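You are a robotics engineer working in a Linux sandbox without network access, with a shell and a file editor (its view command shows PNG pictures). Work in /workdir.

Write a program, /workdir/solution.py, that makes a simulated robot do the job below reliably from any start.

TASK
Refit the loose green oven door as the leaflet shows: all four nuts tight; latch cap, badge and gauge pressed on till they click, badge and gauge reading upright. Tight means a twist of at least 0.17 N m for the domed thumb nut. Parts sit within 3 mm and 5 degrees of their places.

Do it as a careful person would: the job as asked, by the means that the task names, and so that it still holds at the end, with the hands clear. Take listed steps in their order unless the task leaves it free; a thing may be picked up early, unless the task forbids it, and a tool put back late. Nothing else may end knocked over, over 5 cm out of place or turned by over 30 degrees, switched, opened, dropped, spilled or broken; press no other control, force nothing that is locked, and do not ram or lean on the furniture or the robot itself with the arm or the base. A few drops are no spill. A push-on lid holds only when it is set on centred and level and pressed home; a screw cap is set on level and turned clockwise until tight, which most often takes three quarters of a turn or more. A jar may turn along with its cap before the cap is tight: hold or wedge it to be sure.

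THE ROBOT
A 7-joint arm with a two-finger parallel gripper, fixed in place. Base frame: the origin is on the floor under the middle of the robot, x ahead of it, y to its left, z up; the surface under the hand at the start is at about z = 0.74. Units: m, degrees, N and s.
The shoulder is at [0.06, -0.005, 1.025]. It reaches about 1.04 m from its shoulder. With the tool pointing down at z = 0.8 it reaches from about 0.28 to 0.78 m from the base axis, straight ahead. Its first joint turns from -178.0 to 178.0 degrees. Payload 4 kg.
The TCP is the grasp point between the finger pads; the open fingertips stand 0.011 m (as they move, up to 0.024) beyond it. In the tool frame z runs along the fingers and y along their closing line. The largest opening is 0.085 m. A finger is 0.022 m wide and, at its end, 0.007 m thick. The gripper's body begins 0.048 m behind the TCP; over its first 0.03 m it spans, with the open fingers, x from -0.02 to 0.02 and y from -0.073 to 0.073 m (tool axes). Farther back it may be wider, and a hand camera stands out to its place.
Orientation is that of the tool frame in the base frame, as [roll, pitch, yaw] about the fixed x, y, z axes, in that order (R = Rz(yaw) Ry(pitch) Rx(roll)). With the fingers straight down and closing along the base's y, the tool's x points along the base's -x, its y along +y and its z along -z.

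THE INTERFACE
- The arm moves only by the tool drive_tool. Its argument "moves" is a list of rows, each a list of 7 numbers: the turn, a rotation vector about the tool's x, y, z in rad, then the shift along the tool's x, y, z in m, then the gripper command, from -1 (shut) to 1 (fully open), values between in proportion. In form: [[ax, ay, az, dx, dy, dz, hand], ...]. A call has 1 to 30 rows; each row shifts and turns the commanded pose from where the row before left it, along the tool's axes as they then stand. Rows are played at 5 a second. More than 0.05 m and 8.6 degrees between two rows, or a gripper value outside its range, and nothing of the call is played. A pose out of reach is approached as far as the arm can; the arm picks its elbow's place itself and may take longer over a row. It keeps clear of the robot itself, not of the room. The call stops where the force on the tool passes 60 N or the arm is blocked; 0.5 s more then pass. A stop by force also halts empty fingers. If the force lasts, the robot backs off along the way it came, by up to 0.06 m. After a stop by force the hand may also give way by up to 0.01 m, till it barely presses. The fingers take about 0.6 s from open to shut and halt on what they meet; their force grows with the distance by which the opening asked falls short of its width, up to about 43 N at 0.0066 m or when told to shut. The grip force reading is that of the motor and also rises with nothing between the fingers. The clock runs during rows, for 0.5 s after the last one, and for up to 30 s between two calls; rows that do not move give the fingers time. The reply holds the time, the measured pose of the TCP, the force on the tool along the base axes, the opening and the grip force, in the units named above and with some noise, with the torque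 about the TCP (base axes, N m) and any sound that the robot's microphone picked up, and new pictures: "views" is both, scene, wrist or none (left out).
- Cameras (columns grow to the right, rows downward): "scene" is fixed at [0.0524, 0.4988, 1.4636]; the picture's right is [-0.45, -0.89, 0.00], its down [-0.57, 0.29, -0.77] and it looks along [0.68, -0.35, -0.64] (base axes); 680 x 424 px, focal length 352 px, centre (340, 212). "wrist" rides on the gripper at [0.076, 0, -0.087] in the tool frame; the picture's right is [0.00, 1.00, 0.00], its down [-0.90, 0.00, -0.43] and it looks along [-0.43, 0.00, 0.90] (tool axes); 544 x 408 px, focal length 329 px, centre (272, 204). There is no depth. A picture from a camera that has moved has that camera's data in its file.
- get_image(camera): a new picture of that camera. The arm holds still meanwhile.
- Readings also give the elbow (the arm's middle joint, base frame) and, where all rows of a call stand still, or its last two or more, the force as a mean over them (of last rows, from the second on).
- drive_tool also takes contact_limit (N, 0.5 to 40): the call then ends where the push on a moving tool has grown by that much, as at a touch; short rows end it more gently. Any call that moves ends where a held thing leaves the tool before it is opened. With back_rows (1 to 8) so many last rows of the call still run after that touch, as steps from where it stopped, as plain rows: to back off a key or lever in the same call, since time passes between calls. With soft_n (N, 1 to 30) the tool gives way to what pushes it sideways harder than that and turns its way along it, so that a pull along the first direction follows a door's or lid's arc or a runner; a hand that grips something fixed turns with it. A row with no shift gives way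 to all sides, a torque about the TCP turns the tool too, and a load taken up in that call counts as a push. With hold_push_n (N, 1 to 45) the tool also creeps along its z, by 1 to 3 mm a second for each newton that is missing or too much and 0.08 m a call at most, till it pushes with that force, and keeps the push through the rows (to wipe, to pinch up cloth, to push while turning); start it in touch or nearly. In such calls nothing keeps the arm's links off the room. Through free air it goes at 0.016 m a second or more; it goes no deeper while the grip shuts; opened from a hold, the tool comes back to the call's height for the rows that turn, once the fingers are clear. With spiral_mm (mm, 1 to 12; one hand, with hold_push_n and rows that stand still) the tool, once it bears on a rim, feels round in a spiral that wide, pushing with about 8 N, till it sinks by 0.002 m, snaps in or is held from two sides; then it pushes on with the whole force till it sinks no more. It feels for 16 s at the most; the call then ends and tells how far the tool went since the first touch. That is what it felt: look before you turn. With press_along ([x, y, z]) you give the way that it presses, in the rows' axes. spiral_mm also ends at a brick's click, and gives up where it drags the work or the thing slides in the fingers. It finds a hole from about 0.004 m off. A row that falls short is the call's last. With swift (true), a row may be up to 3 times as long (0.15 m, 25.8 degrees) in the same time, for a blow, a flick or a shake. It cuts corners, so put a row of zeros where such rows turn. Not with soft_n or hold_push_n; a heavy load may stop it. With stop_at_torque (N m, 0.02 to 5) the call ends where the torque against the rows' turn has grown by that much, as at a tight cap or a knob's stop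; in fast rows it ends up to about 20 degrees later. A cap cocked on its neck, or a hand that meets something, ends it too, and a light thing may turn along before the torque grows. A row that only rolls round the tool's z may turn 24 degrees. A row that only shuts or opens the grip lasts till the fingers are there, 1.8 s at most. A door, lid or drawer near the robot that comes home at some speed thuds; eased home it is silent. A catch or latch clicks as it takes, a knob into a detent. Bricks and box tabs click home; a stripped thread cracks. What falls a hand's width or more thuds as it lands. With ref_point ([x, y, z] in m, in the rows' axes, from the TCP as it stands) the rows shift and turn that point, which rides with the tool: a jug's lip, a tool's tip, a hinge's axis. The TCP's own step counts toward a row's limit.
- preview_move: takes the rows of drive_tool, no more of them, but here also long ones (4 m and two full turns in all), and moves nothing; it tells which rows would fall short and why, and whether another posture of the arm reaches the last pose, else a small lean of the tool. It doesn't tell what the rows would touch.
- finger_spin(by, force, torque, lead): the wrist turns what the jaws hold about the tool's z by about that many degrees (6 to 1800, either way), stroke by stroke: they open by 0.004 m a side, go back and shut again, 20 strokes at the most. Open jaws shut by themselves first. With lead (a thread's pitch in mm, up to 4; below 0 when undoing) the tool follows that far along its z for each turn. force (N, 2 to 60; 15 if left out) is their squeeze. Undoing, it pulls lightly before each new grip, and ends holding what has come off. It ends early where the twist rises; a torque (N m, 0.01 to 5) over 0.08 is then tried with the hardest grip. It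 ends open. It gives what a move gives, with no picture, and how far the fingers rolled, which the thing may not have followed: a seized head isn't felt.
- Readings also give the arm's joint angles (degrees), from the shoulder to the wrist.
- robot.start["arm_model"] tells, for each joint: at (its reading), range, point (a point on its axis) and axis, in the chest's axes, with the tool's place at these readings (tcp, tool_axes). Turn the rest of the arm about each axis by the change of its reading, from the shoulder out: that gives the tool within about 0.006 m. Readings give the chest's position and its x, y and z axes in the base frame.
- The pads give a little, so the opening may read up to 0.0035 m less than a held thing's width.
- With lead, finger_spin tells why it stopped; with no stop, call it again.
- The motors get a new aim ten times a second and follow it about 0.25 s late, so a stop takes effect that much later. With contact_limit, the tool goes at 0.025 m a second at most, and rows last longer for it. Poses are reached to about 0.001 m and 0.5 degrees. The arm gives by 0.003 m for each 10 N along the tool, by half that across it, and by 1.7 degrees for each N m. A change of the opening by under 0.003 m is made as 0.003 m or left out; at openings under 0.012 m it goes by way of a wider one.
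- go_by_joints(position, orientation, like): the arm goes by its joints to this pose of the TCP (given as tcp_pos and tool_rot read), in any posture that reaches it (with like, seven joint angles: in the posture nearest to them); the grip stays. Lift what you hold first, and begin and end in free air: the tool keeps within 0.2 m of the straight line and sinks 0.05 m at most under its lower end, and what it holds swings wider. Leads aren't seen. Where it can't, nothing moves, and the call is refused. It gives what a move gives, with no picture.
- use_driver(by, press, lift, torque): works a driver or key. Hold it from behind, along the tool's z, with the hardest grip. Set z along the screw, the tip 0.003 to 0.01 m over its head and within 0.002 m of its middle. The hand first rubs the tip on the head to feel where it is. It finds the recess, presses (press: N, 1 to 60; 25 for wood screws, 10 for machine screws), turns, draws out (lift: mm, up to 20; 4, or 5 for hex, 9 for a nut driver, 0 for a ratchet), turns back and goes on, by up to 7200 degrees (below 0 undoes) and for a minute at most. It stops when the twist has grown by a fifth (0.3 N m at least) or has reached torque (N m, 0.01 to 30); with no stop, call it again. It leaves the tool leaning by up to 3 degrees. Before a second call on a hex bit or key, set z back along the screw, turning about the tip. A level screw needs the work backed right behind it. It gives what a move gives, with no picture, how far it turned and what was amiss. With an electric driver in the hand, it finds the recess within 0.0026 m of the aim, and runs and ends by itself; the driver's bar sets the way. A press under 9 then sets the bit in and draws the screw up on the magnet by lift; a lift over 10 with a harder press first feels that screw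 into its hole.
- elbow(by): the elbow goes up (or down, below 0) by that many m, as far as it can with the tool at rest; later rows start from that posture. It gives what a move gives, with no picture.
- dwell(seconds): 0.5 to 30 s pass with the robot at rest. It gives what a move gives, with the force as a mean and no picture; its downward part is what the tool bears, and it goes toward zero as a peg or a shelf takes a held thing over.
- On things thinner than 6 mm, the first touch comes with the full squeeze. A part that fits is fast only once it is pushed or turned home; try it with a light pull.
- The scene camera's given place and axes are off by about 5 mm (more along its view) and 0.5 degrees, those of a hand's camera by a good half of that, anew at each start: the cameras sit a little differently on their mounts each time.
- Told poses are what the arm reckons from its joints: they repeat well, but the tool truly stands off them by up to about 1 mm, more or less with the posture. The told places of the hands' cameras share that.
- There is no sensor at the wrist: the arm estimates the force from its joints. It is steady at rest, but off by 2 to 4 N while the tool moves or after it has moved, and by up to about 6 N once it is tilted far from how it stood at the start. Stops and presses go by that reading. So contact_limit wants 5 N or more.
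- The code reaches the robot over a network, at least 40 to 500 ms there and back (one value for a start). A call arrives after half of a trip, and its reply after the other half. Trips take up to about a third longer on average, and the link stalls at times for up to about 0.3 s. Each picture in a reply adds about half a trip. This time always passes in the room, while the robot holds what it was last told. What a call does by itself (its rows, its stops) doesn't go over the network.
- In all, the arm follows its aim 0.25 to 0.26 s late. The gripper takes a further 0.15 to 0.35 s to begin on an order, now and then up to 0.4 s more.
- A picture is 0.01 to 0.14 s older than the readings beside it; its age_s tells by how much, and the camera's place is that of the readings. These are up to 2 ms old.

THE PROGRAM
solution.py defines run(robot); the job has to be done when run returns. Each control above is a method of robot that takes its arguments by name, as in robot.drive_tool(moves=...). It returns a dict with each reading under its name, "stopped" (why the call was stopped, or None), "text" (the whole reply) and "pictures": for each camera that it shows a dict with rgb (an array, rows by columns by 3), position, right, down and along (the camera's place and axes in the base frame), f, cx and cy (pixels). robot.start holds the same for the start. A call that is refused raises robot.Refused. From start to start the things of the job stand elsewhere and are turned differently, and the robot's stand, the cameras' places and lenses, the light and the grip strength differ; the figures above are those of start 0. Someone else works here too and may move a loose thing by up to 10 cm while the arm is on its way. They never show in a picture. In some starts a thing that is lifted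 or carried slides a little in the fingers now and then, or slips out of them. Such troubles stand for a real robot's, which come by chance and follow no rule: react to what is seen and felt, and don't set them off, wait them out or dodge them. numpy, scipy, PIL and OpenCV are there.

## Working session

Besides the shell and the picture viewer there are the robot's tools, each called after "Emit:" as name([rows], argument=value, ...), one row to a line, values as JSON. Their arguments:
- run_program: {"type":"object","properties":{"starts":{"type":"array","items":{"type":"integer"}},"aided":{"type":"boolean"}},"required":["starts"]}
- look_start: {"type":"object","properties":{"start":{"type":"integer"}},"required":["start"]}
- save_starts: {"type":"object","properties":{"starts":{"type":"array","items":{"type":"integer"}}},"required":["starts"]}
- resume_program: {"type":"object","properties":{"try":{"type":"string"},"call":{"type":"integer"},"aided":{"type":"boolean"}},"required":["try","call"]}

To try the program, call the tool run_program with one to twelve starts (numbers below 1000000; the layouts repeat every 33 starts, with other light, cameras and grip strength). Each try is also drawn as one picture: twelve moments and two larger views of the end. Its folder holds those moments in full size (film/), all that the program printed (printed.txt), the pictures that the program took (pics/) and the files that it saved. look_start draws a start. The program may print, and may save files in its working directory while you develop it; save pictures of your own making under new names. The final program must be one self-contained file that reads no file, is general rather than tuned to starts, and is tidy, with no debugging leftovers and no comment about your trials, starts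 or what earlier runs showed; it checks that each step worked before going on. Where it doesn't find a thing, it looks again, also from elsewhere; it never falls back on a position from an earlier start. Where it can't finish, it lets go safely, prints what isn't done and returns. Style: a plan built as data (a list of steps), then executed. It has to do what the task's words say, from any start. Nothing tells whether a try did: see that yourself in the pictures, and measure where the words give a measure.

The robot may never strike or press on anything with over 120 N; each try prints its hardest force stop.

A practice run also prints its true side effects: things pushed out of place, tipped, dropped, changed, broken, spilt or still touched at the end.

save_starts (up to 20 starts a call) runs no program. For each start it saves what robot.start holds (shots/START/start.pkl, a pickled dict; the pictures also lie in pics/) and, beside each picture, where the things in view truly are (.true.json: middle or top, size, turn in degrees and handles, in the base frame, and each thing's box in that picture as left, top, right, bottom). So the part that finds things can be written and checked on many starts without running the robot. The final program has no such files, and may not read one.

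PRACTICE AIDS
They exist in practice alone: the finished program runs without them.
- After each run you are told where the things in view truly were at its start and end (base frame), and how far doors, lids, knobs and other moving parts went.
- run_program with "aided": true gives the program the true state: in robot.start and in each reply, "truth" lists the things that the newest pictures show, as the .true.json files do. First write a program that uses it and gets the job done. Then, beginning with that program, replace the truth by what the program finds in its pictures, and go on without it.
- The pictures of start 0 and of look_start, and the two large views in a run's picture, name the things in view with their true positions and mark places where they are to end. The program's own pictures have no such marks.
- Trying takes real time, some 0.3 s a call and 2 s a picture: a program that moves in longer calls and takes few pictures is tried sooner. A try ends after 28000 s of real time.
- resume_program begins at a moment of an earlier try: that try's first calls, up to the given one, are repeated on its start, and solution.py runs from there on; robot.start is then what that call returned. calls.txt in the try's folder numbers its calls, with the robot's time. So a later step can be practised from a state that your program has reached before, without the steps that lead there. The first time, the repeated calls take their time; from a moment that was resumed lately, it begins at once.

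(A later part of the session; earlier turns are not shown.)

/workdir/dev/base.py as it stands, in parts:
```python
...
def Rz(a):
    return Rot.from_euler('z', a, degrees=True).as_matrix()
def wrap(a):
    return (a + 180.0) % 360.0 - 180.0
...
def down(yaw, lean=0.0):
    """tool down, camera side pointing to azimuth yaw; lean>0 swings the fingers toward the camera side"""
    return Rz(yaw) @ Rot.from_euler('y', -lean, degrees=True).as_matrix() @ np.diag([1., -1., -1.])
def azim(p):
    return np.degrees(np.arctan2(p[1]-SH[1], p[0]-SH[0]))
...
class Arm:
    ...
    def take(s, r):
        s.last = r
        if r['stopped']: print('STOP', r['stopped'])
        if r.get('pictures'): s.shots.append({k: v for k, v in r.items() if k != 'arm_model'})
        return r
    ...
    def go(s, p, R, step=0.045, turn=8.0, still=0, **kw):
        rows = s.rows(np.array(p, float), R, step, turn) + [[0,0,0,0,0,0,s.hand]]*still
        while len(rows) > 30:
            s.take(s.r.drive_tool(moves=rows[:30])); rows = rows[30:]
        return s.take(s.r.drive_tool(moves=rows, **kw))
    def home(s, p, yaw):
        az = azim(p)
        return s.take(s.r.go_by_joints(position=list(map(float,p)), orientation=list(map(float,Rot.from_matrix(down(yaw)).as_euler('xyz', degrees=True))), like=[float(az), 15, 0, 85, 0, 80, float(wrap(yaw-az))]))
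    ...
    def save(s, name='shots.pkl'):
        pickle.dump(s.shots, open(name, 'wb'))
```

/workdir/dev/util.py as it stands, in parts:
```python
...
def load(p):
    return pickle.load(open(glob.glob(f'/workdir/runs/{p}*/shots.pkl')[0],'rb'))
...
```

```bash
cd /workdir; cat solution.py; cat dev/fitdoor2.py; cat dev/fitparts.py; python3 -c "
import json
print(json.dumps(json.load(open('shots/8/pics/000_scene.true.json')))[:3500])"; ls runs/004_start1/pics
```

```text
import numpy as np, cv2, pickle
from scipy.spatial.transform import Rotation as Rot

def Rz(a):
    return Rot.from_euler('z', a, degrees=True).as_matrix()
def wrap(a):
    return (a + 180.0) % 360.0 - 180.0
CAM_T = np.array([0.076, 0, -0.087])
SH = np.array([0.06, 0, 1.025])
def down(yaw, lean=0.0):
    """tool down, camera side pointing to azimuth yaw; lean>0 swings the fingers toward the camera side"""
    return Rz(yaw) @ Rot.from_euler('y', -lean, degrees=True).as_matrix() @ np.diag([1., -1., -1.])
def azim(p):
    return np.degrees(np.arctan2(p[1]-SH[1], p[0]-SH[0]))
def split(R):
    z = R[:, 2]; ax = np.cross([0,0,-1.], z); s = np.linalg.norm(ax)
    rv = ax / s * np.arctan2(s, -z[2]) if s > 1e-9 else np.zeros(3)
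    F = Rot.from_rotvec(-rv).as_matrix() @ R
    return rv, np.degrees(np.arctan2(F[1,0], F[0,0]))
class Arm:
    def __init__(s, robot):
        s.r = robot; s.last = robot.start; s.hand = 1.0; s.shots = []
    @property
    def p(s): return np.array(s.last['tcp_pos'], float)
    @property
    def R(s): return Rot.from_euler('xyz', s.last['tool_rot'], degrees=True).as_matrix()
    def take(s, r):
        s.last = r
        if r['stopped']: print('STOP', r['stopped'])
        if r.get('pictures'): s.shots.append({k: v for k, v in r.items() if k != 'arm_model'})
        return r
    def rows(s, p, R, step=0.045, turn=8.0):
        p0, R0 = s.p, s.R
        t0, y0 = split(R0); t1, y1 = split(R)
        y0 = azim(p0) + wrap(y0 - azim(p0)); y1 = azim(p) + wrap(y1 - azim(p))
        n = int(max(1, np.ceil(np.linalg.norm(p - p0) / step), np.ceil(np.hypot(y1-y0, np.degrees(np.linalg.norm(t1-t0))) / turn)))
        out = []; Rc = R0
        for i in range(1, n+1):
            Rn = Rot.from_rotvec(t0 + (t1-t0)*i/n).as_matrix() @ down(y0 + (y1-y0)*i/n)
            out.append([*Rot.from_matrix(Rc.T @ Rn).as_rotvec(), *(Rc.T @ (p - p0) / n), s.hand])
            Rc = Rn
        return [[float(v) for v in r] for r in out]
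    def go(s, p, R, step=0.045, turn=8.0, still=0, **kw):
        rows = s.rows(np.array(p, float), R, step, turn) + [[0,0,0,0,0,0,s.hand]]*still
        while len(rows) > 30:
            s.take(s.r.drive_tool(moves=rows[:30])); rows = rows[30:]
        return s.take(s.r.drive_tool(moves=rows, **kw))
    def home(s, p, yaw):
        az = azim(p)
        return s.take(s.r.go_by_joints(position=list(map(float,p)), orientation=list(map(float,Rot.from_matrix(down(yaw)).as_euler('xyz', degrees=True))), like=[float(az), 15, 0, 85, 0, 80, float(wrap(yaw-az))]))
    def view(s, target, yaw, lean, dist, **kw):
        R = down(yaw, lean)
        cam = np.array(target) - R @ np.array([-0.43, 0, 0.9028]) * dist
        p = cam - R @ CAM_T
        r = s.go(p, R, still=1, views='wrist')
        print('view', np.round(target,3), yaw, lean, 'err', np.round((s.p-p)*1000,1), np.round(np.degrees(Rot.from_matrix(s.R.T@R).as_rotvec()),2), s.last['joint angles'], s.last['force'])
        return r
    def save(s, name='shots.pkl'):
        pickle.dump(s.shots, open(name, 'wb'))

def run(robot):
    a = Arm(robot)
    T = {}
    for t in robot.start['truth']: T.setdefault(t['name'], []).append(t)
    c = np.array(T['loose oven door'][0]['centre']); c[2] = 0.77
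    a.home([c[0]-0.05, c[1], 1.08], 0)
    g = np.array(T['name badge'][0]['centre'])
    a.go([0.60, 0.40, 0.95], down(0))
    a.go([0.60, 0.40, 0.87], down(0), still=2, views='wrist')
    for d in [(.0005,0,0)]*3+[(0,.0005,0)]*3+[(.003,0,0),(0,.003,0),(-.003,0,0),(0,-.003,0),(0,0,0),(0,0,-0.03),(0,0,0.03)]:
        r = a.take(robot.drive_tool(moves=[[0,0,0,*d,1]]+([[0,0,0,0,0,0,1]] if d[2] else []), views='wrist'))
        print(d, r['t'], r['tcp_pos'], r['tool_rot'], r['pictures']['wrist']['position'])
    a.hand = -0.55
    a.go([0.47, 0.07, 0.87], down(0))
    a.go([0.47, 0.07, 0.805], down(0), still=2)
    print(a.last['text'])
    r = a.take(robot.drive_tool(moves=[[0,0,0,0,0,0.002,a.hand]]*12, contact_limit=6)); print(r['text'])
    r = a.take(robot.dwell(seconds=0.5)); print(r['text'])
    r = a.take(robot.drive_tool(moves=[[0,0,0,0,0,0,a.hand]]*6, hold_push_n=10)); print(r['text'])
    r = a.take(robot.drive_tool(moves=[[0,0,0,0,0,0,a.hand]]*6, hold_push_n=30)); print(r['text'])
    r = a.take(robot.drive_tool(moves=[[0,0,0,0,0,-0.02,a.hand]])); print(r['text'])
    a.hand = 0.1
    a.go([0.47, 0.07, 0.805], down(0), still=2)
    r = a.take(robot.drive_tool(moves=[[0,0,0,0,0,0.005,a.hand]]*6, contact_limit=6)); print(r['text'])
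    a.go([0.47, 0.07, 0.85], down(0))
    a.hand = 1
    g = [t for t in a.shots[-1]['truth'] if t['name']=='heat gauge'][0]['centre']
    a.go([g[0],g[1],0.88], down(16))
    for v in [(16,25,0.19),(16,0,0.19),(16,-20,0.19)]:
        g = [t for t in a.shots[-1]['truth'] if t['name']=='heat gauge'][0]['centre']
        a.view(g, *v)
    a.go(a.p+[0,0,0.1], a.R)
    a.save()
from fitdoor import *
prm,m=pickle.load(open('door8.pkl','rb'))
prm.update(k1x=-173,k1y=-49,k2x=-173,k2y=-71,k1r=2.5,H=34,F=8,ch=1,th=13,tr=3,kh=41,rh=39,ri=23,ro=26.5,Z=0)
def build(p):
    lumps=[slab(-p['L']/2,p['L']/2,p['Wd'],0,p['H'],p['R'],fillet=p['F'])]
    lumps.append(slab(p['kx']-p['kl']/2,p['kx']+p['kl']/2,p['kw'],p['H'],p['kh'],0.5,y=p['ky']))
    rims=[circle(p['ri'],p['rh'],p['rx'],p['ry']),circle(p['ro'],p['rh'],p['rx'],p['ry']),oblong(p['kx']-p['kl']/2,p['kx']+p['kl']/2,p['kw'],p['kh'],0.5,y=p['ky'])]
    for k in pins:
        r,h=p[k+'r'],p[k+'h']; z0=p['kh'] if k[0]=='k' else p['H']
        if k[0]=='h':
            lumps.append(turned([(r,z0),(r,h-p['th'])],p[k+'x'],p[k+'y'],16)); z0=h-p['th']; r=p['tr']
        lumps.append(turned([(r,z0),(r,h-p['ch']),(r-p['ch'],h)],p[k+'x'],p[k+'y'],16))
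    return Model(lumps,rims)
wt=lambda g:np.where(g==0,0.3,1)
prm,m,(M,T),_=ba2(V,build,prm,[k for k in prm if k not in('Z','R','F')],T0,m,[(5,2),(4,1.5),(3,1.0),(3,0.8),(3,0.7),(3,.6),(3,.6)],weight=wt,dark=[0],prior={k:5 for k in prm})
prm,m,(M,T),_=ba2(V,build,prm,[k for k in prm if k not in('Z',)],T0,m,[(3,.6)]*3,weight=wt,dark=[0],prior={k:2 for k in prm})
print({k:round(float(v),2) for k,v in prm.items()})
for i,v in enumerate(V): print(i,(v.T[:3,3]-(v.told@nudge(m))[:3,3]).round(4)*1000,(v.own[3:]*1000).round(1))
pickle.dump((prm,m),open('door8b.pkl','wb'))
ba2(V,build,prm,[k for k in prm if k not in('Z',)],T0,m,[(3,.6)],weight=wt,dark=[0],prior={k:2 for k in prm},fit_f=True)
c=[(31,1368-1088,190),(31,1530-1088,200),(32,140,160),(32,290,185),(33,825-544,185),(33,640-544,255),(35,310,190),(36,735-544,165),(36,823-544,185),(35,217,235)]
sheet([overlay(V[i],M,T,[x-45,y-50,x+45,y+50],4) for i,x,y in c],'b',5)
from ba import *
S=load('006'); S7=load('007')
m=np.array([-2.98,-1.7,-0.78,-1.36,-4.96,-3.63])*MM
def Vs(S,idx): return [View(S[i]['pictures']['wrist'],nudge(m)) for i in idx]
def knuckle(p):
    k=turned([(p['kr'],-p['kw']/2),(p['kr'],p['kw']/2)],n=24); return np.c_[k[:,0]+p['kx'],k[:,2],k[:,1]+p['kz']]
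parts={
'strap':(Vs(S,[0,1,2,3]),(0.446,-0.245,89),dict(x0=-69,x1=50,w=22,h=10,r0=5,f=1,kx=58,kr=11,kw=30,kz=11,a=-52,b=-19,ra=3.8,rb=3.8),
   lambda p:Model([slab(p['x0'],p['x1'],p['w'],0,p['h'],p['r0'],fillet=p['f']),knuckle(p)],[],[circle(p['ra'],p['h'],p['a']),circle(p['rb'],p['h'],p['b'])]),['x0','x1']),
'handle':(Vs(S,[23,24,25,20,21,22]),(0.48,0.312,-10),dict(x0=-66,x1=66,w=20,h=11,r0=4,r1=8,f=2,a=-51,b=49,ra=4.2,rb=4.2),
   lambda p:Model([slab(p['x0'],p['x1'],p['w'],0,p['h'],p['r0'],p['r1'],fillet=p['f'])],[],[circle(p['ra'],p['h'],p['a']),circle(p['rb'],p['h'],p['b'])]),['x0']),
'latch':(Vs(S,[19,20,21,22,25]),(0.536,0.359,-1),dict(x0=-65,x1=65,w=14,h=8,r0=3,r1=4,f=1,a=53,ra=4.6,kx=5,kr=8,k0=17,k1=32,kh=34,nr=4.5,nh=14,tr=6),
   lambda p:Model([slab(p['x0'],p['x1'],p['w'],0,p['h'],p['r0'],p['r1'],fillet=p['f']),turned([(p['nr'],p['nh']),(p['kr'],p['k0']),(p['kr'],p['k1']),(p['tr'],p['kh'])],p['kx']),turned([(p['nr'],p['h']),(p['nr'],p['nh'])],p['kx'])],[],[circle(p['ra'],p['h'],p['a'])]),['x0','kh']),
'badge':(Vs(S,[26,27,28])+Vs(S7,[0]),(0.646,0.443,159),dict(l=100,w=28,h=9.5,f=0.5,pl=92,pw=20,ph=10),
   lambda p:Model([slab(-p['l']/2,p['l']/2,p['w'],0,p['h'],0.6,fillet=p['f'])],[oblong(-p['l']/2,p['l']/2,p['w'],p['h'],.6)]),['f']),
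'nut':(Vs(S,[4,5,6]),(0.6,-0.162,0),dict(r=12.3,h1=11,r2=9,h2=15,r3=4,h=18),
   lambda p:Model([turned([(p['r'],0),(p['r'],p['h1']),(p['r2'],p['h2']),(p['r3'],p['h'])])]),['YAW','h','h2']),
'pillar':(Vs(S,[7,8,9,23,25]),(0.408,0.363,0),dict(r=9.8,h=26,ra=3.4,rt=9.6),
   lambda p:Model([turned([(p['r'],0),(p['r'],p['h'])])],[circle(p['rt'],p['h'])],[circle(p['ra'],p['h'])]),['YAW']),
'bush':(Vs(S,[10,11,12]),(0.309,0.235,0),dict(r=11,h=8,ra=4.5),
   lambda p:Model([turned([(p['r'],0),(p['r'],p['h'])])],[circle(p['r'],p['h']),circle(p['ra'],p['h'])]),['YAW']),
'cap':(Vs(S,[16,17,18]),(0.346,0.455,0),dict(r0=10.5,r=11,h1=12,r2=7,h2=14,r3=2,h=15),
   lambda p:Model([turned([(p['r0'],0),(p['r'],p['h1']),(p['r2'],p['h2']),(p['r3'],p['h'])])]),['YAW','h']),
'gauge':(Vs(S7,[-3,-2,-1]),(0.329,0.375,106),dict(r0=21,r=22,h0=8,h=17.5,ra=2.2,rf=20),
   lambda p:Model([turned([(p['r0'],0),(p['r'],p['h0']),(p['r'],p['h'])])],[circle(p['rf'],p['h'])],[circle(p['ra'],p['h'])]),['YAW','h0']),
}
ims=[]
for n,(V,(x,y,yaw),prm,build,fixed) in parts.items():
    prm.update(X=0,Y=0,YAW=0,Z=0); T0=pose([x,y,0.74],yaw)
    prm,_,(M,T),sc=ba2(V,build,prm,['X','Y']+(['YAW'] if 'YAW' not in fixed else []),T0,m,[(8,4),(6,2.5),(4,1.5)],mp=1e5,quiet=True,gap=1.5,vt=10,vr=10)
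    prm,_,(M,T),sc=ba2(V,build,prm,[k for k in prm if k not in fixed],T0,m,[(5,2),(4,1.5),(3,1),(3,.8),(3,.7),(3,.7),(3,.7)],mp=1e5,quiet=True,prior={k:3 for k in prm},gap=1.5,vt=5,vr=10)
    print(n,round(sc,2),{k:round(float(v),1) for k,v in prm.items()})
    ims.append([overlay(v,M,T,scale=2 if n in('strap','handle','latch','badge') else 4,pad=8) for v in V[:3]])
sheet(sum(ims[:4],[]),'a',3); sheet(sum(ims[4:],[]),'b',5)
{"time_s": 0.0, "things": [{"name": "hinge strap", "centre": [0.33, -0.236, 0.751], "size": [0.138, 0.03, 0.022], "yaw": -43.0, "tilt": 0, "foot_top_z": [0.74, 0.762], "box": [211, 358, 270, 377]}, {"name": "hinge strap", "centre": [0.446, -0.245, 0.751], "size": [0.138, 0.03, 0.022], "yaw": 89.0, "tilt": 0, "foot_top_z": [0.74, 0.762], "box": [261, 310, 301, 356]}, {"name": "handle pillar", "centre": [0.297, 0.129, 0.753], "size": [0.02, 0.019, 0.026], "yaw": 177.0, "tilt": 0, "foot_top_z": [0.74, 0.766], "box": [157, 279, 169, 289]}, {"name": "handle pillar", "centre": [0.408, 0.363, 0.753], "size": [0.02, 0.019, 0.026], "yaw": -59.0, "tilt": 0, "foot_top_z": [0.74, 0.766], "box": [161, 219, 171, 227]}, {"name": "handle bar", "centre": [0.48, 0.312, 0.745], "size": [0.132, 0.02, 0.011], "yaw": -10.0, "tilt": 0, "foot_top_z": [0.74, 0.751], "box": [173, 210, 211, 231]}, {"name": "latch bush", "centre": [0.309, 0.235, 0.744], "size": [0.022, 0.021, 0.008], "yaw": -160.0, "tilt": 0, "foot_top_z": [0.74, 0.748], "box": [149, 259, 158, 266]}, {"name": "latch bar", "centre": [0.536, 0.359, 0.757], "size": [0.13, 0.016, 0.034], "yaw": -1.0, "tilt": 0, "foot_top_z": [0.74, 0.774], "box": [184, 196, 216, 216]}, {"name": "domed thumb nut", "centre": [0.731, -0.243, 0.749], "size": [0.025, 0.024, 0.018], "yaw": 159.0, "tilt": 0, "foot_top_z": [0.74, 0.758], "box":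 [345, 259, 353, 267]}, {"name": "domed thumb nut", "centre": [0.644, -0.281, 0.749], "size": [0.025, 0.024, 0.018], "yaw": -27.0, "tilt": 0, "foot_top_z": [0.74, 0.758], "box": [336, 284, 344, 294]}, {"name": "domed thumb nut", "centre": [0.6, -0.162, 0.749], "size": [0.025, 0.024, 0.018], "yaw": 162.0, "tilt": 0, "foot_top_z": [0.74, 0.758], "box": [298, 271, 307, 279]}, {"name": "domed thumb nut", "centre": [0.31, -0.001, 0.749], "size": [0.025, 0.024, 0.018], "yaw": 146.0, "tilt": 0, "foot_top_z": [0.74, 0.758], "box": [183, 305, 194, 315]}, {"name": "latch cap", "centre": [0.346, 0.455, 0.747], "size": [0.022, 0.022, 0.015], "yaw": 2.0, "tilt": 0, "foot_top_z": [0.74, 0.755], "box": [135, 218, 144, 224]}, {"name": "name badge", "centre": [0.646, 0.443, 0.745], "size": [0.1, 0.028, 0.01], "yaw": 159.0, "tilt": 0, "foot_top_z": [0.74, 0.75], "box": [202, 177, 228, 189]}, {"name": "heat gauge", "centre": [0.329, 0.375, 0.749], "size": [0.044, 0.044, 0.018], "yaw": 106.0, "tilt": 0, "foot_top_z": [0.74, 0.758], "box": [134, 229, 151, 241]}, {"name": "loose oven door", "centre": [0.475, 0.07, 0.78], "size": [0.39, 0.27, 0.08], "yaw": -90.0, "tilt": 0, "foot_top_z": [0.74, 0.82], "box": [157, 204, 295, 331]}, {"name": "leaflet", "centre": [0.743, 0.119, 0.873], "size": [0.42, 0.193, 0.265], "yaw": -90.0, "tilt": 0, "foot_top_z": [0.74, 1.005], "box": [229, 122, 337, 253]}]}
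000_scene.json
000_scene.png
000_wrist.json
000_wrist.png
001_wrist.json
001_wrist.png
002_wrist.json
002_wrist.png
003_wrist.json
003_wrist.png
005_wrist.json
005_wrist.png
006_wrist.json
006_wrist.png
007_wrist.json
007_wrist.png
009_wrist.json
009_wrist.png
010_wrist.json
010_wrist.png
011_wrist.json
011_wrist.png
012_wrist.json
012_wrist.png
014_wrist.json
014_wrist.png
015_wrist.json
015_wrist.png
016_wrist.json
016_wrist.png
```

View /workdir/start0/pics/000_scene.png

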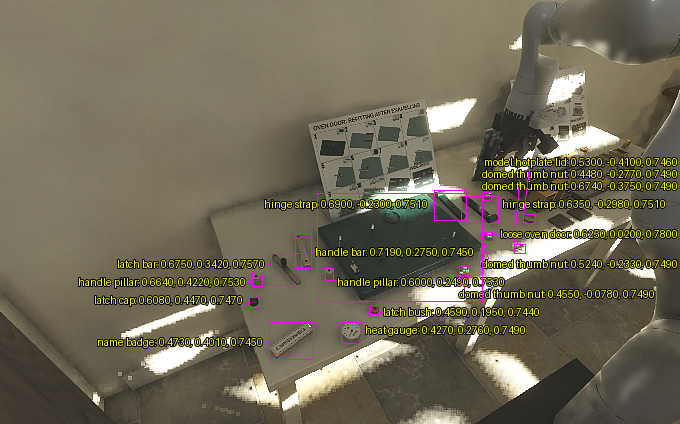

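```bash
cd /workdir; cat > dev/exp1.py <<'EOF'

MM=1e-3
def tip(w):
    return (11+np.sqrt(57.1**2-(w/2-5)**2)-43.8)*MM
def H(w): return 2*w/85-1
def brief(r, tag=''):
    t=r['text']
    print(tag, 't',r['t'],'p',r['tcp_pos'],'rot',r['tool_rot'],'F',r['force'],'M',r['ft_torque'],'w',r['grip_width'],r['grip_force'],'stop',r['stopped'], {k:v for k,v in r.items() if k not in ('t','tcp_pos','tool_rot','force','ft_torque','grip_width','grip_force','stopped','text','pictures','truth','joint angles','elbow','chest position','chest axes','mean force','arm_model')})
# name, width, grasp x, target u, v, base z, lowest fingertip above base
STEPS=[('hinge strap',22.4,15,154.3,75,34,2),('hinge strap',22.4,15,154.3,-75,34,2),
       ('domed thumb nut',25,0,135,75,45,2),('domed thumb nut',25,0,135,-75,45,2),
       ('latch bush',21.4,0,-95,-60,34,1.5),('latch bar',13.5,22,-147.2,-60,42,1.5),('latch cap',22,0,-95,-60,50,2),
       ('handle pillar',19.6,0,-172,25,34,8),('handle pillar',19.6,0,-72,25,34,8),('handle bar',19,0,-120.8,25,60,2),
       ('domed thumb nut',25,0,-172,25,71,2),('domed thumb nut',25,0,-72,25,71,2),
       ('heat gauge',44,0,25,70,34,7),('name badge',28,0,25,-85,34,2)]
def run(robot):
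    a = Arm(robot)
    T = {}
    for t in robot.start['truth']: T.setdefault(t['name'], []).append(t)
    door=T['loose oven door'][0]; c=np.array(door['centre']); c[2]=0.74; dy=door['yaw']
    a.home([c[0]-0.05, c[1], 1.0], 0)
    try:
      for name,w,gx,u,v,z,low in STEPS[:7]:
        t=T[name].pop(0); p=np.array(t['centre']); p[2]=0.74; yaw=t['yaw']
        print('=====',name,p,yaw)
        long=name in('hinge strap','latch bar','handle bar','name badge','heat gauge')
        tgt=c+Rz(dy)@np.array([u+gx,v,z])*MM
        if long:
            k=min((0,180),key=lambda k:max(abs(wrap(yaw+k-azim(p))),abs(wrap(dy+k-azim(tgt)))))
            y0,y1=yaw+k,dy+k
        else: y0=azim(p); y1=dy+90
        a.hand=1
        g=p+Rz(yaw)@[gx*MM,0,0]
        a.go([*a.p[:2],0.9],a.R)
        a.go([*g[:2],0.9],down(y0))
        r=a.go([*g[:2],0.82],down(y0),still=2,views='wrist')
        t=min([t for t in r['truth'] if t['name']==name],key=lambda t:np.linalg.norm(np.array(t['centre'])-p))
        if np.linalg.norm(np.array(t['centre'][:2])-p[:2])>0.002: print('MOVED',t)
        p=np.array(t['centre']); p[2]=0.74
        if long: y0+=t['yaw']-yaw
        yaw=t['yaw']; g=p+Rz(yaw)@[gx*MM,0,0]
        a.hand=H(w+16); h=tip(w)+low*MM
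        a.go(g+[0,0,0.08],down(y0),still=2)
        brief(a.go(g+[0,0,h],down(y0),step=0.02,still=1),'down')
        a.hand=-1
        brief(a.take(robot.drive_tool(moves=[[0,0,0,0,0,0,-1]],views='wrist')),'shut')
        brief(a.go(g+[0,0,0.14],down(y0),views='wrist'),'lift')
        a.go([*tgt[:2],0.88],down(y1))
        brief(a.go(tgt+[0,0,h+0.028+0.02*(name=='handle pillar')],down(y1),still=2,views='wrist'),'hover')
        r=a.go(tgt+[0,0,h-0.003],down(y1),step=0.003,contact_limit=8,views='wrist'); brief(r,'set')
        print('above seat mm',(a.p[2]-tgt[2]-h)*1000)
        if name=='domed thumb nut':
            r=a.take(robot.finger_spin(by=1800,force=15,torque=0.25,lead=1.0)); print(r['text']); brief(r)
            print('above seat mm',(a.p[2]-tgt[2]-h)*1000)
        elif name in('latch cap','heat gauge','name badge'):
            for f in(15,30,44):
                r=a.take(robot.drive_tool(moves=[[0,0,0,0,0,0,-1]]*6,hold_push_n=f)); print(r['text']); brief(r)
                print('above seat mm',(a.p[2]-tgt[2]-h)*1000)
            a.take(robot.drive_tool(moves=[[0,0,0,0,0,-0.014,-1]]))
        a.hand=H(w+14)
        brief(a.take(robot.drive_tool(moves=[[0,0,0,0,0,0,a.hand]])),'open')
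        r=a.go(tgt+[0,0,0.09],down(y1),views='wrist')
        print([t for t in r['truth'] if t['name']==name])
    finally:
        a.save()
EOF
cat dev/base.py dev/exp1.py > solution.py
```

```text
(no output)
```

Emit:
run_program(starts=[8], aided=true)

```text
start 8: the program ran to its end; ended at 247 s after 100 calls; force stops 0; side effects: none; picture: runs/008_start8/film.png
truly, at the start (base frame, m): hinge strap middle [0.33, -0.236, 0.751], turned -43.0 degrees; hinge strap middle [0.446, -0.245, 0.751], turned 89.0 degrees; handle pillar middle [0.297, 0.129, 0.753], turned 177.0 degrees; handle pillar middle [0.408, 0.363, 0.753], turned -59.0 degrees; handle bar middle [0.48, 0.312, 0.745], turned -10.0 degrees; latch bush middle [0.309, 0.235, 0.744], turned -160.0 degrees; latch bar middle [0.536, 0.359, 0.757], turned -1.0 degrees; domed thumb nut middle [0.731, -0.243, 0.749], turned 159.0 degrees; domed thumb nut middle [0.644, -0.281, 0.749], turned -27.0 degrees; domed thumb nut middle [0.6, -0.162, 0.749], turned 162.0 degrees; domed thumb nut middle [0.31, -0.001, 0.749], turned 146.0 degrees; latch cap middle [0.346, 0.455, 0.747], turned 2.0 degrees; name badge middle [0.646, 0.443, 0.745], turned 159.0 degrees; heat gauge middle [0.329, 0.375, 0.749], turned 106.0 degrees; loose oven door middle [0.475, 0.07, 0.78], turned -90.0 degrees; leaflet middle [0.743, 0.119, 0.873], turned -90.0 degrees
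truly, at the end (base frame, m): hinge strap middle [0.56, -0.16, 0.773], turned -83.0 degrees; hinge strap middle [0.4, -0.084, 0.785], turned -90.0 degrees; handle pillar middle [0.297, 0.129, 0.753], turned 177.0 degrees; handle pillar middle [0.408, 0.363, 0.753], turned -59.0 degrees; handle bar middle [0.48, 0.312, 0.745], turned -10.0 degrees; latch bush middle [0.309, 0.235, 0.744], turned -160.0 degrees; latch bar middle [0.536, 0.359, 0.757], turned -1.0 degrees; domed thumb nut middle [0.55, -0.065, 0.799], turned -31.0 degrees; domed thumb nut middle [0.644, -0.281, 0.749], turned -27.0 degrees; domed thumb nut middle [0.6, -0.162, 0.749], turned 162.0 degrees; domed thumb nut middle [0.31, -0.001, 0.749], turned 146.0 degrees; latch cap middle [0.346, 0.455, 0.747], turned 2.0 degrees; name badge middle [0.646, 0.443, 0.745], turned 159.0 degrees; heat gauge middle [0.329, 0.375, 0.749], turned 106.0 degrees; loose oven door middle [0.475, 0.07, 0.78], turned -90.0 degrees; model hotplate lid middle [0.38, -0.36, 0.746], turned -88.0 degrees
832] rot [172.8, -10.3, 54.0] F [-1.3, -0.9, 1.9] M [0.14, -0.04, 0.32] w 0.0 36.3 stop None {'out of reach, approached as far as the arm can': 'row 1 (row 1: joint 4, 6, 7 at its end (1 is at the shoulder); short by 0.0 m and 0.0 degrees)', "joints allow a turn about the tool's z of": [0.0, 0.0]}
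above seat mm 67.21611143995152
t: 242.3
tcp_pos: [0.3018, -0.0463, 0.8833]
tool_rot: [173.1, -10.5, 53.6]
force: [-1.1, -0.3, 1.6]
ft_torque: [0.12, 0.04, 0.24]
grip_width: 0.0
grip_force: 36.3
joint angles: [23.9, 79.0, 140.8, 145.0, -46.4, 117.4, -175.5]
elbow: [0.4452, 0.153, 1.1009]
out of reach, approached as far as the arm can: row 1 (row 1: joint 4, 6, 7 at its end (1 is at the shoulder); short by 0.0 m and 0.0 degrees)
joints allow a turn about the tool's z of: [0.0, 0.0]
chest position: [0.0001, -0.0001, 1.0248]
chest axes: [[1.0, 0.0, 0.0], [0.0, 1.0, 0.0], [0.0, 0.0, 1.0]]
 t 242.3 p [0.3018, -0.0463, 0.8833] rot [173.1, -10.5, 53.6] F [-1.1, -0.3, 1.6] M [0.12, 0.04, 0.24] w 0.0 36.3 stop None {'out of reach, approached as far as the arm can': 'row 1 (row 1: joint 4, 6, 7 at its end (1 is at the shoulder); short by 0.0 m and 0.0 degrees)', "joints allow a turn about the tool's z of": [0.0, 0.0]}
above seat mm 67.3161114399515
t: 243.3
tcp_pos: [0.3027, -0.0474, 0.882]
tool_rot: [173.1, -10.5, 54.1]
force: [-1.7, -0.9, 1.6]
ft_torque: [0.3, -0.08, 0.21]
grip_width: 0.0
grip_force: 36.5
joint angles: [23.8, 79.2, 140.3, 145.0, -46.9, 117.4, -175.1]
elbow: [0.4459, 0.1519, 1.1001]
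out of reach, approached as far as the arm can: row 1 (row 1: joint 4, 6, 7 at its end (1 is at the shoulder); short by 0.0 m and 0.0 degrees)
joints allow a turn about the tool's z of: [0.0, 0.0]
chest position: [0.0001, -0.0001, 1.0248]
chest axes: [[1.0, 0.0, 0.0], [0.0, 1.0, 0.0], [0.0, 0.0, 1.0]]
 t 243.3 p [0.3027, -0.0474, 0.882] rot [173.1, -10.5, 54.1] F [-1.7, -0.9, 1.6] M [0.3, -0.08, 0.21] w 0.0 36.5 stop None {'out of reach, approached as far as the arm can': 'row 1 (row 1: joint 4, 6, 7 at its end (1 is at the shoulder); short by 0.0 m and 0.0 degrees)', "joints allow a turn about the tool's z of": [0.0, 0.0]}
above seat mm 66.01611143995153
open t 245.7 p [0.3004, -0.0481, 0.8906] rot [173.1, -10.5, 53.6] F [0.3, 0.5, -0.5] M [-0.09, 0.05, 0.12] w 0.036 0.0 stop None {"joints allow a turn about the tool's z of": [0.0, 0.0]}
[{'name': 'latch cap', 'centre': [0.346, 0.455, 0.747], 'size': [0.022, 0.022, 0.015], 'yaw': 2.0, 'tilt': 0, 'foot_top_z': [0.74, 0.755]}]
```

```bash
cd /workdir; cut -c1-330 runs/008_start8/printed.txt | head -130
```

```text
===== hinge strap [ 0.33  -0.236  0.74 ] -43.0
down t 18.8 p [0.3407, -0.2463, 0.7663] rot [-179.6, 0.1, -42.9] F [-0.8, -1.3, 0.0] M [0.33, -0.14, 0.28] w 0.0383 0.1 stop None {"joints allow a turn about the tool's z of": [240.0, -240.0]}
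shut t 20.2 p [0.3407, -0.2462, 0.7665] rot [-179.7, 0.1, -42.9] F [-1.1, -1.1, -0.6] M [0.15, -0.2, 0.23] w 0.0229 45.4 stop None {"joints allow a turn about the tool's z of": [240.0, -240.0]}
lift t 21.8 p [0.3414, -0.2461, 0.8793] rot [179.9, 0.0, -42.8] F [-0.3, -0.9, -3.2] M [0.29, -0.15, 0.17] w 0.0229 46.3 stop None {"joints allow a turn about the tool's z of": [240.0, -250.0]}
hover t 25.8 p [0.5499, -0.1008, 0.827] rot [179.9, 0.1, -89.8] F [0.5, 0.5, -2.1] M [-0.06, 0.1, 0.2] w 0.0229 45.4 stop None {"joints allow a turn about the tool's z of": [150.0, -300.0]}
STOP stopped in row 5: the force on the tool changed by as much as was asked; the commanded pose now lies on the row's line, as far along as the tool got
set t 27.7 p [0.5504, -0.1002, 0.8214] rot [179.9, 0.1, -89.8] F [-1.6, 0.0, -0.4] M [0.09, -0.41, 0.25] w 0.0229 46.0 stop stopped in row 5: the force on the tool changed by as much as was asked; the commanded pose now lies on the row's line, as far along as the tool got {"joints allow a turn about the tool's z of": [150.0, -30
above seat mm 21.437600473552912
open t 29.2 p [0.5504, -0.1003, 0.8215] rot [-179.8, -0.2, -89.8] F [-1.2, 0.1, 1.3] M [0.08, -0.42, 0.24] w 0.0364 0.0 stop None {"joints allow a turn about the tool's z of": [150.0, -300.0]}
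[{'name': 'hinge strap', 'centre': [0.559, -0.155, 0.774], 'size': [0.138, 0.03, 0.022], 'yaw': -82.0, 'tilt': 23, 'foot_top_z': [0.736, 0.811]}, {'name': 'hinge strap', 'centre': [0.446, -0.245, 0.751], 'size': [0.138, 0.03, 0.022], 'yaw': 89.0, 'tilt': 0, 'foot_top_z': [0.74, 0.762]}]
===== hinge strap [ 0.446 -0.245  0.74 ] 89.0
down t 39.1 p [0.4462, -0.2297, 0.7661] rot [179.9, -0.3, -91.3] F [-0.7, -0.1, 0.2] M [0.01, -0.21, 0.32] w 0.0383 0.1 stop None {"joints allow a turn about the tool's z of": [170.0, -290.0]}
shut t 40.8 p [0.4463, -0.2298, 0.7662] rot [179.9, -0.3, -91.2] F [-0.3, 0.3, -0.3] M [-0.11, -0.15, 0.32] w 0.0232 45.7 stop None {"joints allow a turn about the tool's z of": [170.0, -290.0]}
lift t 42.4 p [0.4452, -0.2298, 0.8798] rot [179.9, 0.1, -90.9] F [-0.6, -0.9, -4.7] M [0.18, -0.13, 0.14] w 0.0232 45.6 stop None {"joints allow a turn about the tool's z of": [170.0, -290.0]}
hover t 49.6 p [0.3999, -0.0988, 0.8278] rot [179.8, -0.4, 90.3] F [-0.8, -1.0, -2.8] M [0.06, 0.02, 0.22] w 0.0232 46.1 stop None {"joints allow a turn about the tool's z of": [350.0, -140.0]}
STOP stopped in row 11: the force on the tool changed by as much as was asked; the commanded pose now lies on the row's line, as far along as the tool got
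set t 53.0 p [0.4005, -0.0999, 0.8002] rot [-179.8, -0.1, 90.2] F [-0.9, -0.7, -1.1] M [0.18, -0.1, 0.4] w 0.0232 46.4 stop stopped in row 11: the force on the tool changed by as much as was asked; the commanded pose now lies on the row's line, as far along as the tool got {"joints allow a turn about the tool's z of": [350.0, -1
above seat mm 0.23760047355291664
open t 54.6 p [0.4007, -0.1, 0.8003] rot [-179.9, -0.1, 89.7] F [-1.3, -0.7, 1.3] M [0.19, -0.11, 0.43] w 0.0367 0.0 stop None {"joints allow a turn about the tool's z of": [350.0, -140.0]}
[{'name': 'hinge strap', 'centre': [0.559, -0.155, 0.774], 'size': [0.138, 0.03, 0.022], 'yaw': -82.0, 'tilt': 23, 'foot_top_z': [0.736, 0.811]}, {'name': 'hinge strap', 'centre': [0.4, -0.084, 0.785], 'size': [0.138, 0.03, 0.022], 'yaw': -90.0, 'tilt': 0, 'foot_top_z': [0.774, 0.796]}]
===== domed thumb nut [ 0.731 -0.243  0.74 ] 159.0
down t 67.1 p [0.7313, -0.2435, 0.7655] rot [-180.0, 0.0, -20.0] F [-1.3, -0.5, 0.8] M [0.2, -0.23, 0.31] w 0.0412 0.0 stop None {"joints allow a turn about the tool's z of": [180.0, -180.0]}
shut t 68.8 p [0.7314, -0.2436, 0.766] rot [-180.0, 0.0, -20.0] F [-1.3, -0.5, 1.1] M [0.19, -0.25, 0.31] w 0.0236 45.8 stop None {"joints allow a turn about the tool's z of": [180.0, -180.0]}
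lift t 70.3 p [0.7295, -0.2425, 0.8797] rot [179.9, 0.1, -20.0] F [-0.1, 0.0, 0.1] M [0.17, 0.05, 0.26] w 0.0236 45.5 stop None {"joints allow a turn about the tool's z of": [180.0, -170.0]}
hover t 74.6 p [0.5504, -0.0648, 0.839] rot [179.8, 0.1, 0.2] F [-1.7, -0.4, 1.6] M [0.05, -0.29, 0.07] w 0.0236 45.5 stop None {"joints allow a turn about the tool's z of": [230.0, -220.0]}
STOP stopped in row 11: the force on the tool changed by as much as was asked; the commanded pose now lies on the row's line, as far along as the tool got
set t 77.9 p [0.5507, -0.0648, 0.8178] rot [179.8, 0.1, -0.4] F [-1.2, -0.7, 2.3] M [0.19, -0.18, 0.47] w 0.0236 46.6 stop stopped in row 11: the force on the tool changed by as much as was asked; the commanded pose now lies on the row's line, as far along as the tool got {"joints allow a turn about the tool's z of": [230.0, -22
above seat mm 6.994699894797778
t: 141.6
tcp_pos: [0.5501, -0.0654, 0.8138]
tool_rot: [179.2, 0.0, 149.2]
force: [0.0, -0.2, 0.5]
mean force: [0.02, -0.18, 0.56]
ft_torque: [0.15, 0.0, 0.19]
grip_width: 0.036
grip_force: 0.1
joint angles: [23.3, 50.1, 53.8, 96.4, -47.3, 58.8, -163.6]
elbow: [0.3632, 0.121, 1.291]
chest position: [0.0001, -0.0001, 1.0248]
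chest axes: [[1.0, 0.0, 0.0], [0.0, 1.0, 0.0], [0.0, 0.0, 1.0]]
fingers rolled: 930.0
strokes: 6
 t 141.6 p [0.5501, -0.0654, 0.8138] rot [179.2, 0.0, 149.2] F [0.0, -0.2, 0.5] M [0.15, 0.0, 0.19] w 0.036 0.1 stop None {'fingers rolled': 930.0, 'strokes': 6}
above seat mm 2.994699894797774
open t 143.1 p [0.5501, -0.0655, 0.8138] rot [179.2, 0.0, 149.2] F [0.1, -0.2, 0.6] M [0.14, 0.02, 0.18] w 0.0389 0.1 stop None {"joints allow a turn about the tool's z of": [20.0, -360.0]}
[{'name': 'domed thumb nut', 'centre': [0.55, -0.065, 0.799], 'size': [0.025, 0.024, 0.018], 'yaw': -31.0, 'tilt': 0, 'foot_top_z': [0.789, 0.808]}, {'name': 'domed thumb nut', 'centre': [0.644, -0.281, 0.749], 'size': [0.025, 0.024, 0.018], 'yaw': -27.0, 'tilt': 0, 'foot_top_z': [0.74, 0.758]}, {'name': 'domed thumb nut', 'cent
===== domed thumb nut [ 0.644 -0.281  0.74 ] -27.0
down t 152.3 p [0.5475, -0.0657, 0.9001] rot [179.4, -0.3, 118.3] F [0.4, -0.8, 0.6] M [0.26, 0.12, 0.1] w 0.0409 0.1 stop None {'out of reach, approached as far as the arm can': 'row 1 (row 1: joint 6, 7 at its end (1 is at the shoulder); short by 0.015 m and 8.0 degrees)', "joints allow a turn about the tool's z of": [0.0, -36
shut t 153.8 p [0.547, -0.0663, 0.9001] rot [179.4, -0.3, 118.3] F [0.4, -0.6, 0.9] M [0.25, 0.16, 0.11] w 0.0 28.7 stop None {"joints allow a turn about the tool's z of": [0.0, -360.0]}
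lift t 154.9 p [0.5469, -0.0663, 0.9] rot [179.4, -0.3, 118.3] F [0.4, -0.7, 0.9] M [0.27, 0.17, 0.11] w 0.0 29.3 stop None {'out of reach, approached as far as the arm can': 'row 1 (row 1: joint 6, 7 at its end (1 is at the shoulder); short by 0.013 m and 8.0 degrees)', "joints allow a turn about the tool's z of": [0.0, -360.0]
hover t 157.1 p [0.5436, -0.0663, 0.8999] rot [179.4, -0.3, 117.8] F [1.2, -0.4, -0.4] M [0.17, 0.16, 0.02] w 0.0 28.5 stop None {'out of reach, approached as far as the arm can': 'row 1 (row 1: joint 6, 7 at its end (1 is at the shoulder); short by 0.009 m and 8.0 degrees)', "joints allow a turn about the tool's z of": [0.0, -3
set t 170.3 p [0.4399, -0.1259, 0.8603] rot [173.7, -3.7, 87.2] F [0.4, 1.7, 1.0] M [-0.14, 0.24, 0.03] w 0.0 28.8 stop None {"joints allow a turn about the tool's z of": [0.0, -360.0]}
above seat mm 49.49469989479776
STOP the jaws are shut, and hold nothing
t: 172.7
tcp_pos: [0.44, -0.1258, 0.8604]
tool_rot: [173.7, -3.7, 87.3]
force: [0.3, 1.7, 1.0]
mean force: [0.36, 1.66, 0.99]
ft_torque: [-0.14, 0.23, 0.03]
grip_width: 0.0
grip_force: 28.7
joint angles: [22.0, 85.7, 118.6, 117.5, -78.3, 117.2, -175.4]
elbow: [0.4549, 0.1441, 1.0512]
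chest position: [0.0001, -0.0001, 1.0248]
chest axes: [[1.0, 0.0, 0.0], [0.0, 1.0, 0.0], [0.0, 0.0, 1.0]]
fingers rolled: 0.0
strokes: 0
stopped: the jaws are shut, and hold nothing
 t 172.7 p [0.44, -0.1258, 0.8604] rot [173.7, -3.7, 87.3] F [0.3, 1.7, 1.0] M [-0.14, 0.23, 0.03] w 0.0 28.7 stop the jaws are shut, and hold nothing {'fingers rolled': 0.0, 'strokes': 0}
above seat mm 49.59469989479786
open t 174.1 p [0.44, -0.1258, 0.8604] rot [173.7, -3.7, 87.3] F [0.3, 1.7, 1.0] M [-0.14, 0.22, 0.03] w 0.0389 0.1 stop None {"joints allow a turn about the tool's z of": [0.0, -360.0]}
[{'name': 'domed thumb nut', 'centre': [0.55, -0.065, 0.799], 'size': [0.025, 0.024, 0.018], 'yaw': -31.0, 'tilt': 0, 'foot_top_z': [0.789, 0.808]}, {'name': 'domed thumb nut', 'centre': [0.644, -0.281, 0.749], 'size': [0.025, 0.024, 0.018], 'yaw': -27.0, 'tilt': 0, 'foot_top_z': [0.74, 0.758]}, {'name': 'domed thumb nut', 'cent
===== latch bush [0.309 0.235 0.74 ] -160.0
down t 182.2 p [0.4285, -0.1133, 0.8949] rot [173.2, -4.0, 86.2] F [-0.1, -2.0, 2.6] M [0.52, 0.03, 0.21] w 0.0376 0.1 stop None {'out of reach, approached as far as the arm can': 'row 1 (row 1: joint 6, 7 at its end (1 is at the shoulder); short by 0.015 m and 2.0 degrees)', "joints allow a turn about the tool's z of": [0.0, -3
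shut t 183.6 p [0.4285, -0.1134, 0.895] rot [173.3, -4.1, 86.2] F [-0.1, -2.0, 2.7] M [0.53, 0.03, 0.23] w 0.0 36.8 stop None {"joints allow a turn about the tool's z of": [0.0, -360.0]}
lift t 184.7 p [0.4262, -0.1103, 0.8951] rot [173.2, -4.1, 85.7] F [0.4, -2.8, 1.5] M [0.62, -0.08, 0.23] w 0.0 36.7 stop None {'out of reach, approached as far as the arm can': 'row 1 (row 1: joint 6, 7 at its end (1 is at the shoulder); short by 0.037 m and 5.0 degrees)', "joints allow a turn about the tool's z of": [0.0, -360
hover t 186.9 p [0.4243, -0.1084, 0.8938] rot [173.2, -4.1, 85.3] F [0.4, -1.5, 1.1] M [0.34, 0.08, 0.32] w 0.0 37.1 stop None {'out of reach, approached as far as the arm can': 'row 1 (row 1: joint 6, 7 at its end (1 is at the shoulder); short by 0.025 m and 8.0 degrees)', "joints allow a turn about the tool's z of": [0.0, -360
set t 198.7 p [0.336, -0.0749, 0.8544] rot [172.4, -6.4, 63.9] F [0.5, -0.4, 1.1] M [0.26, 0.18, 0.11] w 0.0 37.2 stop None {"joints allow a turn about the tool's z of": [0.0, -360.0]}
above seat mm 54.88521319233876
open t 200.4 p [0.336, -0.075, 0.8544] rot [172.4, -6.4, 63.4] F [0.3, -0.4, 0.5] M [0.24, 0.17, 0.12] w 0.036 0.0 stop None {"joints allow a turn about the tool's z of": [0.0, -360.0]}
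[{'name': 'latch bush', 'centre': [0.309, 0.235, 0.744], 'size': [0.022, 0.021, 0.008], 'yaw': -160.0, 'tilt': 0, 'foot_top_z': [0.74, 0.748]}]
===== latch bar [0.536 0.359 0.74 ] -1.0
down t 208.1 p [0.3332, -0.0728, 0.8873] rot [172.5, -7.0, 63.7] F [-0.6, -1.5, 0.6] M [0.23, -0.18, 0.17] w 0.0295 0.1 stop None {'out of reach, approached as far as the arm can': 'row 1 (row 1: joint 6, 7 at its end (1 is at the shoulder); short by 0.019 m and 2.0 degrees)', "joints allow a turn about the tool's z of": [0.0, -
shut t 209.5 p [0.3332, -0.0728, 0.8873] rot [172.5, -7.0, 63.7] F [-0.6, -1.5, 0.6] M [0.23, -0.2, 0.16] w 0.0 37.1 stop None {"joints allow a turn about the tool's z of": [0.0, -360.0]}
lift t 210.7 p [0.3329, -0.072, 0.8874] rot [172.4, -7.0, 63.7] F [0.3, -1.0, 0.3] M [0.24, -0.05, 0.14] w 0.0 36.9 stop None {'out of reach, approached as far as the arm can': 'row 1 (row 1: joint 6, 7 at its end (1 is at the shoulder); short by 0.044 m and 6.0 degrees)', "joints allow a turn about the tool's z of": [0.0, -360.
hover t 212.8 p [0.3315, -0.0706, 0.8864] rot [172.2, -7.5, 62.7] F [0.1, -0.8, 0.7] M [0.3, 0.04, 0.23] w 0.0 37.3 stop None {'out of reach, approached as far as the arm can': 'row 1 (row 1: joint 6, 7 at its end (1 is at the shoulder); short by 0.014 m and 7.0 degrees)', "joints allow a turn about the tool's z of": [0.0, -360.
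set t 221.4 p [0.3056, -0.0597, 0.8752] rot [172.9, -10.4, 52.5] F [-0.9, -1.1, 0.8] M [0.34, -0.03, 0.2] w 0.0 37.2 stop None {'out of reach, approached as far as the arm can': 'row 2 (row 2: joint 4, 6, 7 at its end (1 is at the shoulder); short by 0.004 m and 3.0 degrees)', "joints allow a turn about the tool's z of": [0.0, -
above seat mm 67.42682328799275
open t 223.1 p [0.3055, -0.0597, 0.8751] rot [172.9, -10.4, 52.5] F [-0.9, -1.2, 0.8] M [0.34, -0.03, 0.2] w 0.0281 0.1 stop None {"joints allow a turn about the tool's z of": [0.0, -20.0]}
[{'name': 'latch bar', 'centre': [0.536, 0.359, 0.757], 'size': [0.13, 0.016, 0.034], 'yaw': -1.0, 'tilt': 0, 'foot_top_z': [0.74, 0.774]}]
===== latch cap [0.346 0.455 0.74 ] 2.0
down t 230.6 p [0.3013, -0.0477, 0.8857] rot [172.8, -10.3, 53.5] F [-0.5, -0.8, 0.6] M [0.42, -0.15, 0.18] w 0.0376 0.0 stop None {'out of reach, approached as far as the arm can': 'row 1 (row 1: joint 4, 6, 7 at its end (1 is at the shoulder); short by 0.018 m and 0.0 degrees)', "joints allow a turn about the tool's z of": [0.
shut t 232.0 p [0.3013, -0.0477, 0.8858] rot [172.8, -10.3, 53.5] F [-0.5, -0.8, 0.7] M [0.42, -0.14, 0.19] w 0.0 36.3 stop None {"joints allow a turn about the tool's z of": [0.0, 0.0]}
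lift t 233.2 p [0.3016, -0.0459, 0.8859] rot [172.8, -10.3, 53.5] F [-0.8, -0.6, 0.5] M [0.25, -0.19, 0.18] w 0.0 36.9 stop None {'out of reach, approached as far as the arm can': 'row 1 (row 1: joint 4, 6, 7 at its end (1 is at the shoulder); short by 0.04 m and 1.0 degrees)', "joints allow a turn about the tool's z of": [0.0, 
hover t 235.4 p [0.3016, -0.0459, 0.8859] rot [172.8, -10.3, 53.5] F [-0.8, -0.6, 0.5] M [0.23, -0.19, 0.19] w 0.0 36.6 stop None {'out of reach, approached as far as the arm can': 'row 1 (row 1: joint 4, 6, 7 at its end (1 is at the shoulder); short by 0.035 m and 8.0 degrees)', "joints allow a turn about the tool's z of": [0.0
set t 240.2 p [0.3001, -0.0457, 0.886] rot [172.8, -10.3, 53.5] F [-0.2, -1.2, 0.3] M [0.42, 0.01, 0.23] w 0.0 36.9 stop None {'out of reach, approached as far as the arm can': 'row 1 (row 1: joint 4, 6, 7 at its end (1 is at the shoulder); short by 0.003 m and 1.0 degrees)', "joints allow a turn about the tool's z of": [0.0, 0.
above seat mm 70.01611143995154
t: 241.3
tcp_pos: [0.3025, -0.046, 0.8832]
tool_rot: [172.8, -10.3, 54.0]
force: [-1.3, -0.9, 1.9]
ft_torque: [0.14, -0.04, 0.32]
grip_width: 0.0
grip_force: 36.3
joint angles: [24.3, 79.1, 141.0, 145.0, -46.6, 117.4, -175.4]
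elbow: [0.4441, 0.1549, 1.1]
out of reach, approached as far as the arm can: row 1 (row 1: joint 4, 6, 7 at its end (1 is at the shoulder); short by 0.0 m and 0.0 degrees)
joints allow a turn about the tool's z of: [0.0, 0.0]
chest position: [0.0001, -0.0001, 1.0248]
chest axes: [[1.0, 0.0, 0.0], [0.0, 1.0, 0.0], [0.0, 0.0, 1.0]]
 t 241.3 p [0.3025, -0.046, 0.8832] rot [172.8, -10.3, 54.0] F [-1.3, -0.9, 1.9] M [0.14, -0.04, 0.32] w 0.0 36.3 stop None {'out of reach, approached as far as the arm can': 'row 1 (row 1: joint 4, 6, 7 at its end (1 is at the shoulder); short by 0.0 m and 0.0 degrees)', "joints allow a turn about the tool's z of": [0.0, 0.0]}
above seat mm 67.21611143995152
t: 242.3
tcp_pos: [0.3018, -0.0463, 0.8833]
tool_rot: [173.1, -10.5, 53.6]
force: [-1.1, -0.3, 1.6]
ft_torque: [0.12, 0.04, 0.24]
grip_width: 0.0
grip_force: 36.3
joint angles: [23.9, 79.0, 140.8, 145.0, -46.4, 117.4, -175.5]
elbow: [0.4452, 0.153, 1.1009]
out of reach, approached as far as the arm can: row 1 (row 1: joint 4, 6, 7 at its end (1 is at the shoulder); short by 0.0 m and 0.0 degrees)
joints allow a turn about the tool's z of: [0.0, 0.0]
chest position: [0.0001, -0.0001, 1.0248]
chest axes: [[1.0, 0.0, 0.0], [0.0, 1.0, 0.0], [0.0, 0.0, 1.0]]
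 t 242.3 p [0.3018, -0.0463, 0.8833] rot [173.1, -10.5, 53.6] F [-1.1, -0.3, 1.6] M [0.12, 0.04, 0.24] w 0.0 36.3 stop None {'out of reach, approached as far as the arm can': 'row 1 (row 1: joint 4, 6, 7 at its end (1 is at the shoulder); short by 0.0 m and 0.0 degrees)', "joints allow a turn about the tool's z of": [0.0, 0.0]}
above seat mm 67.3161114399515
t: 243.3
tcp_pos: [0.3027, -0.0474, 0.882]
```

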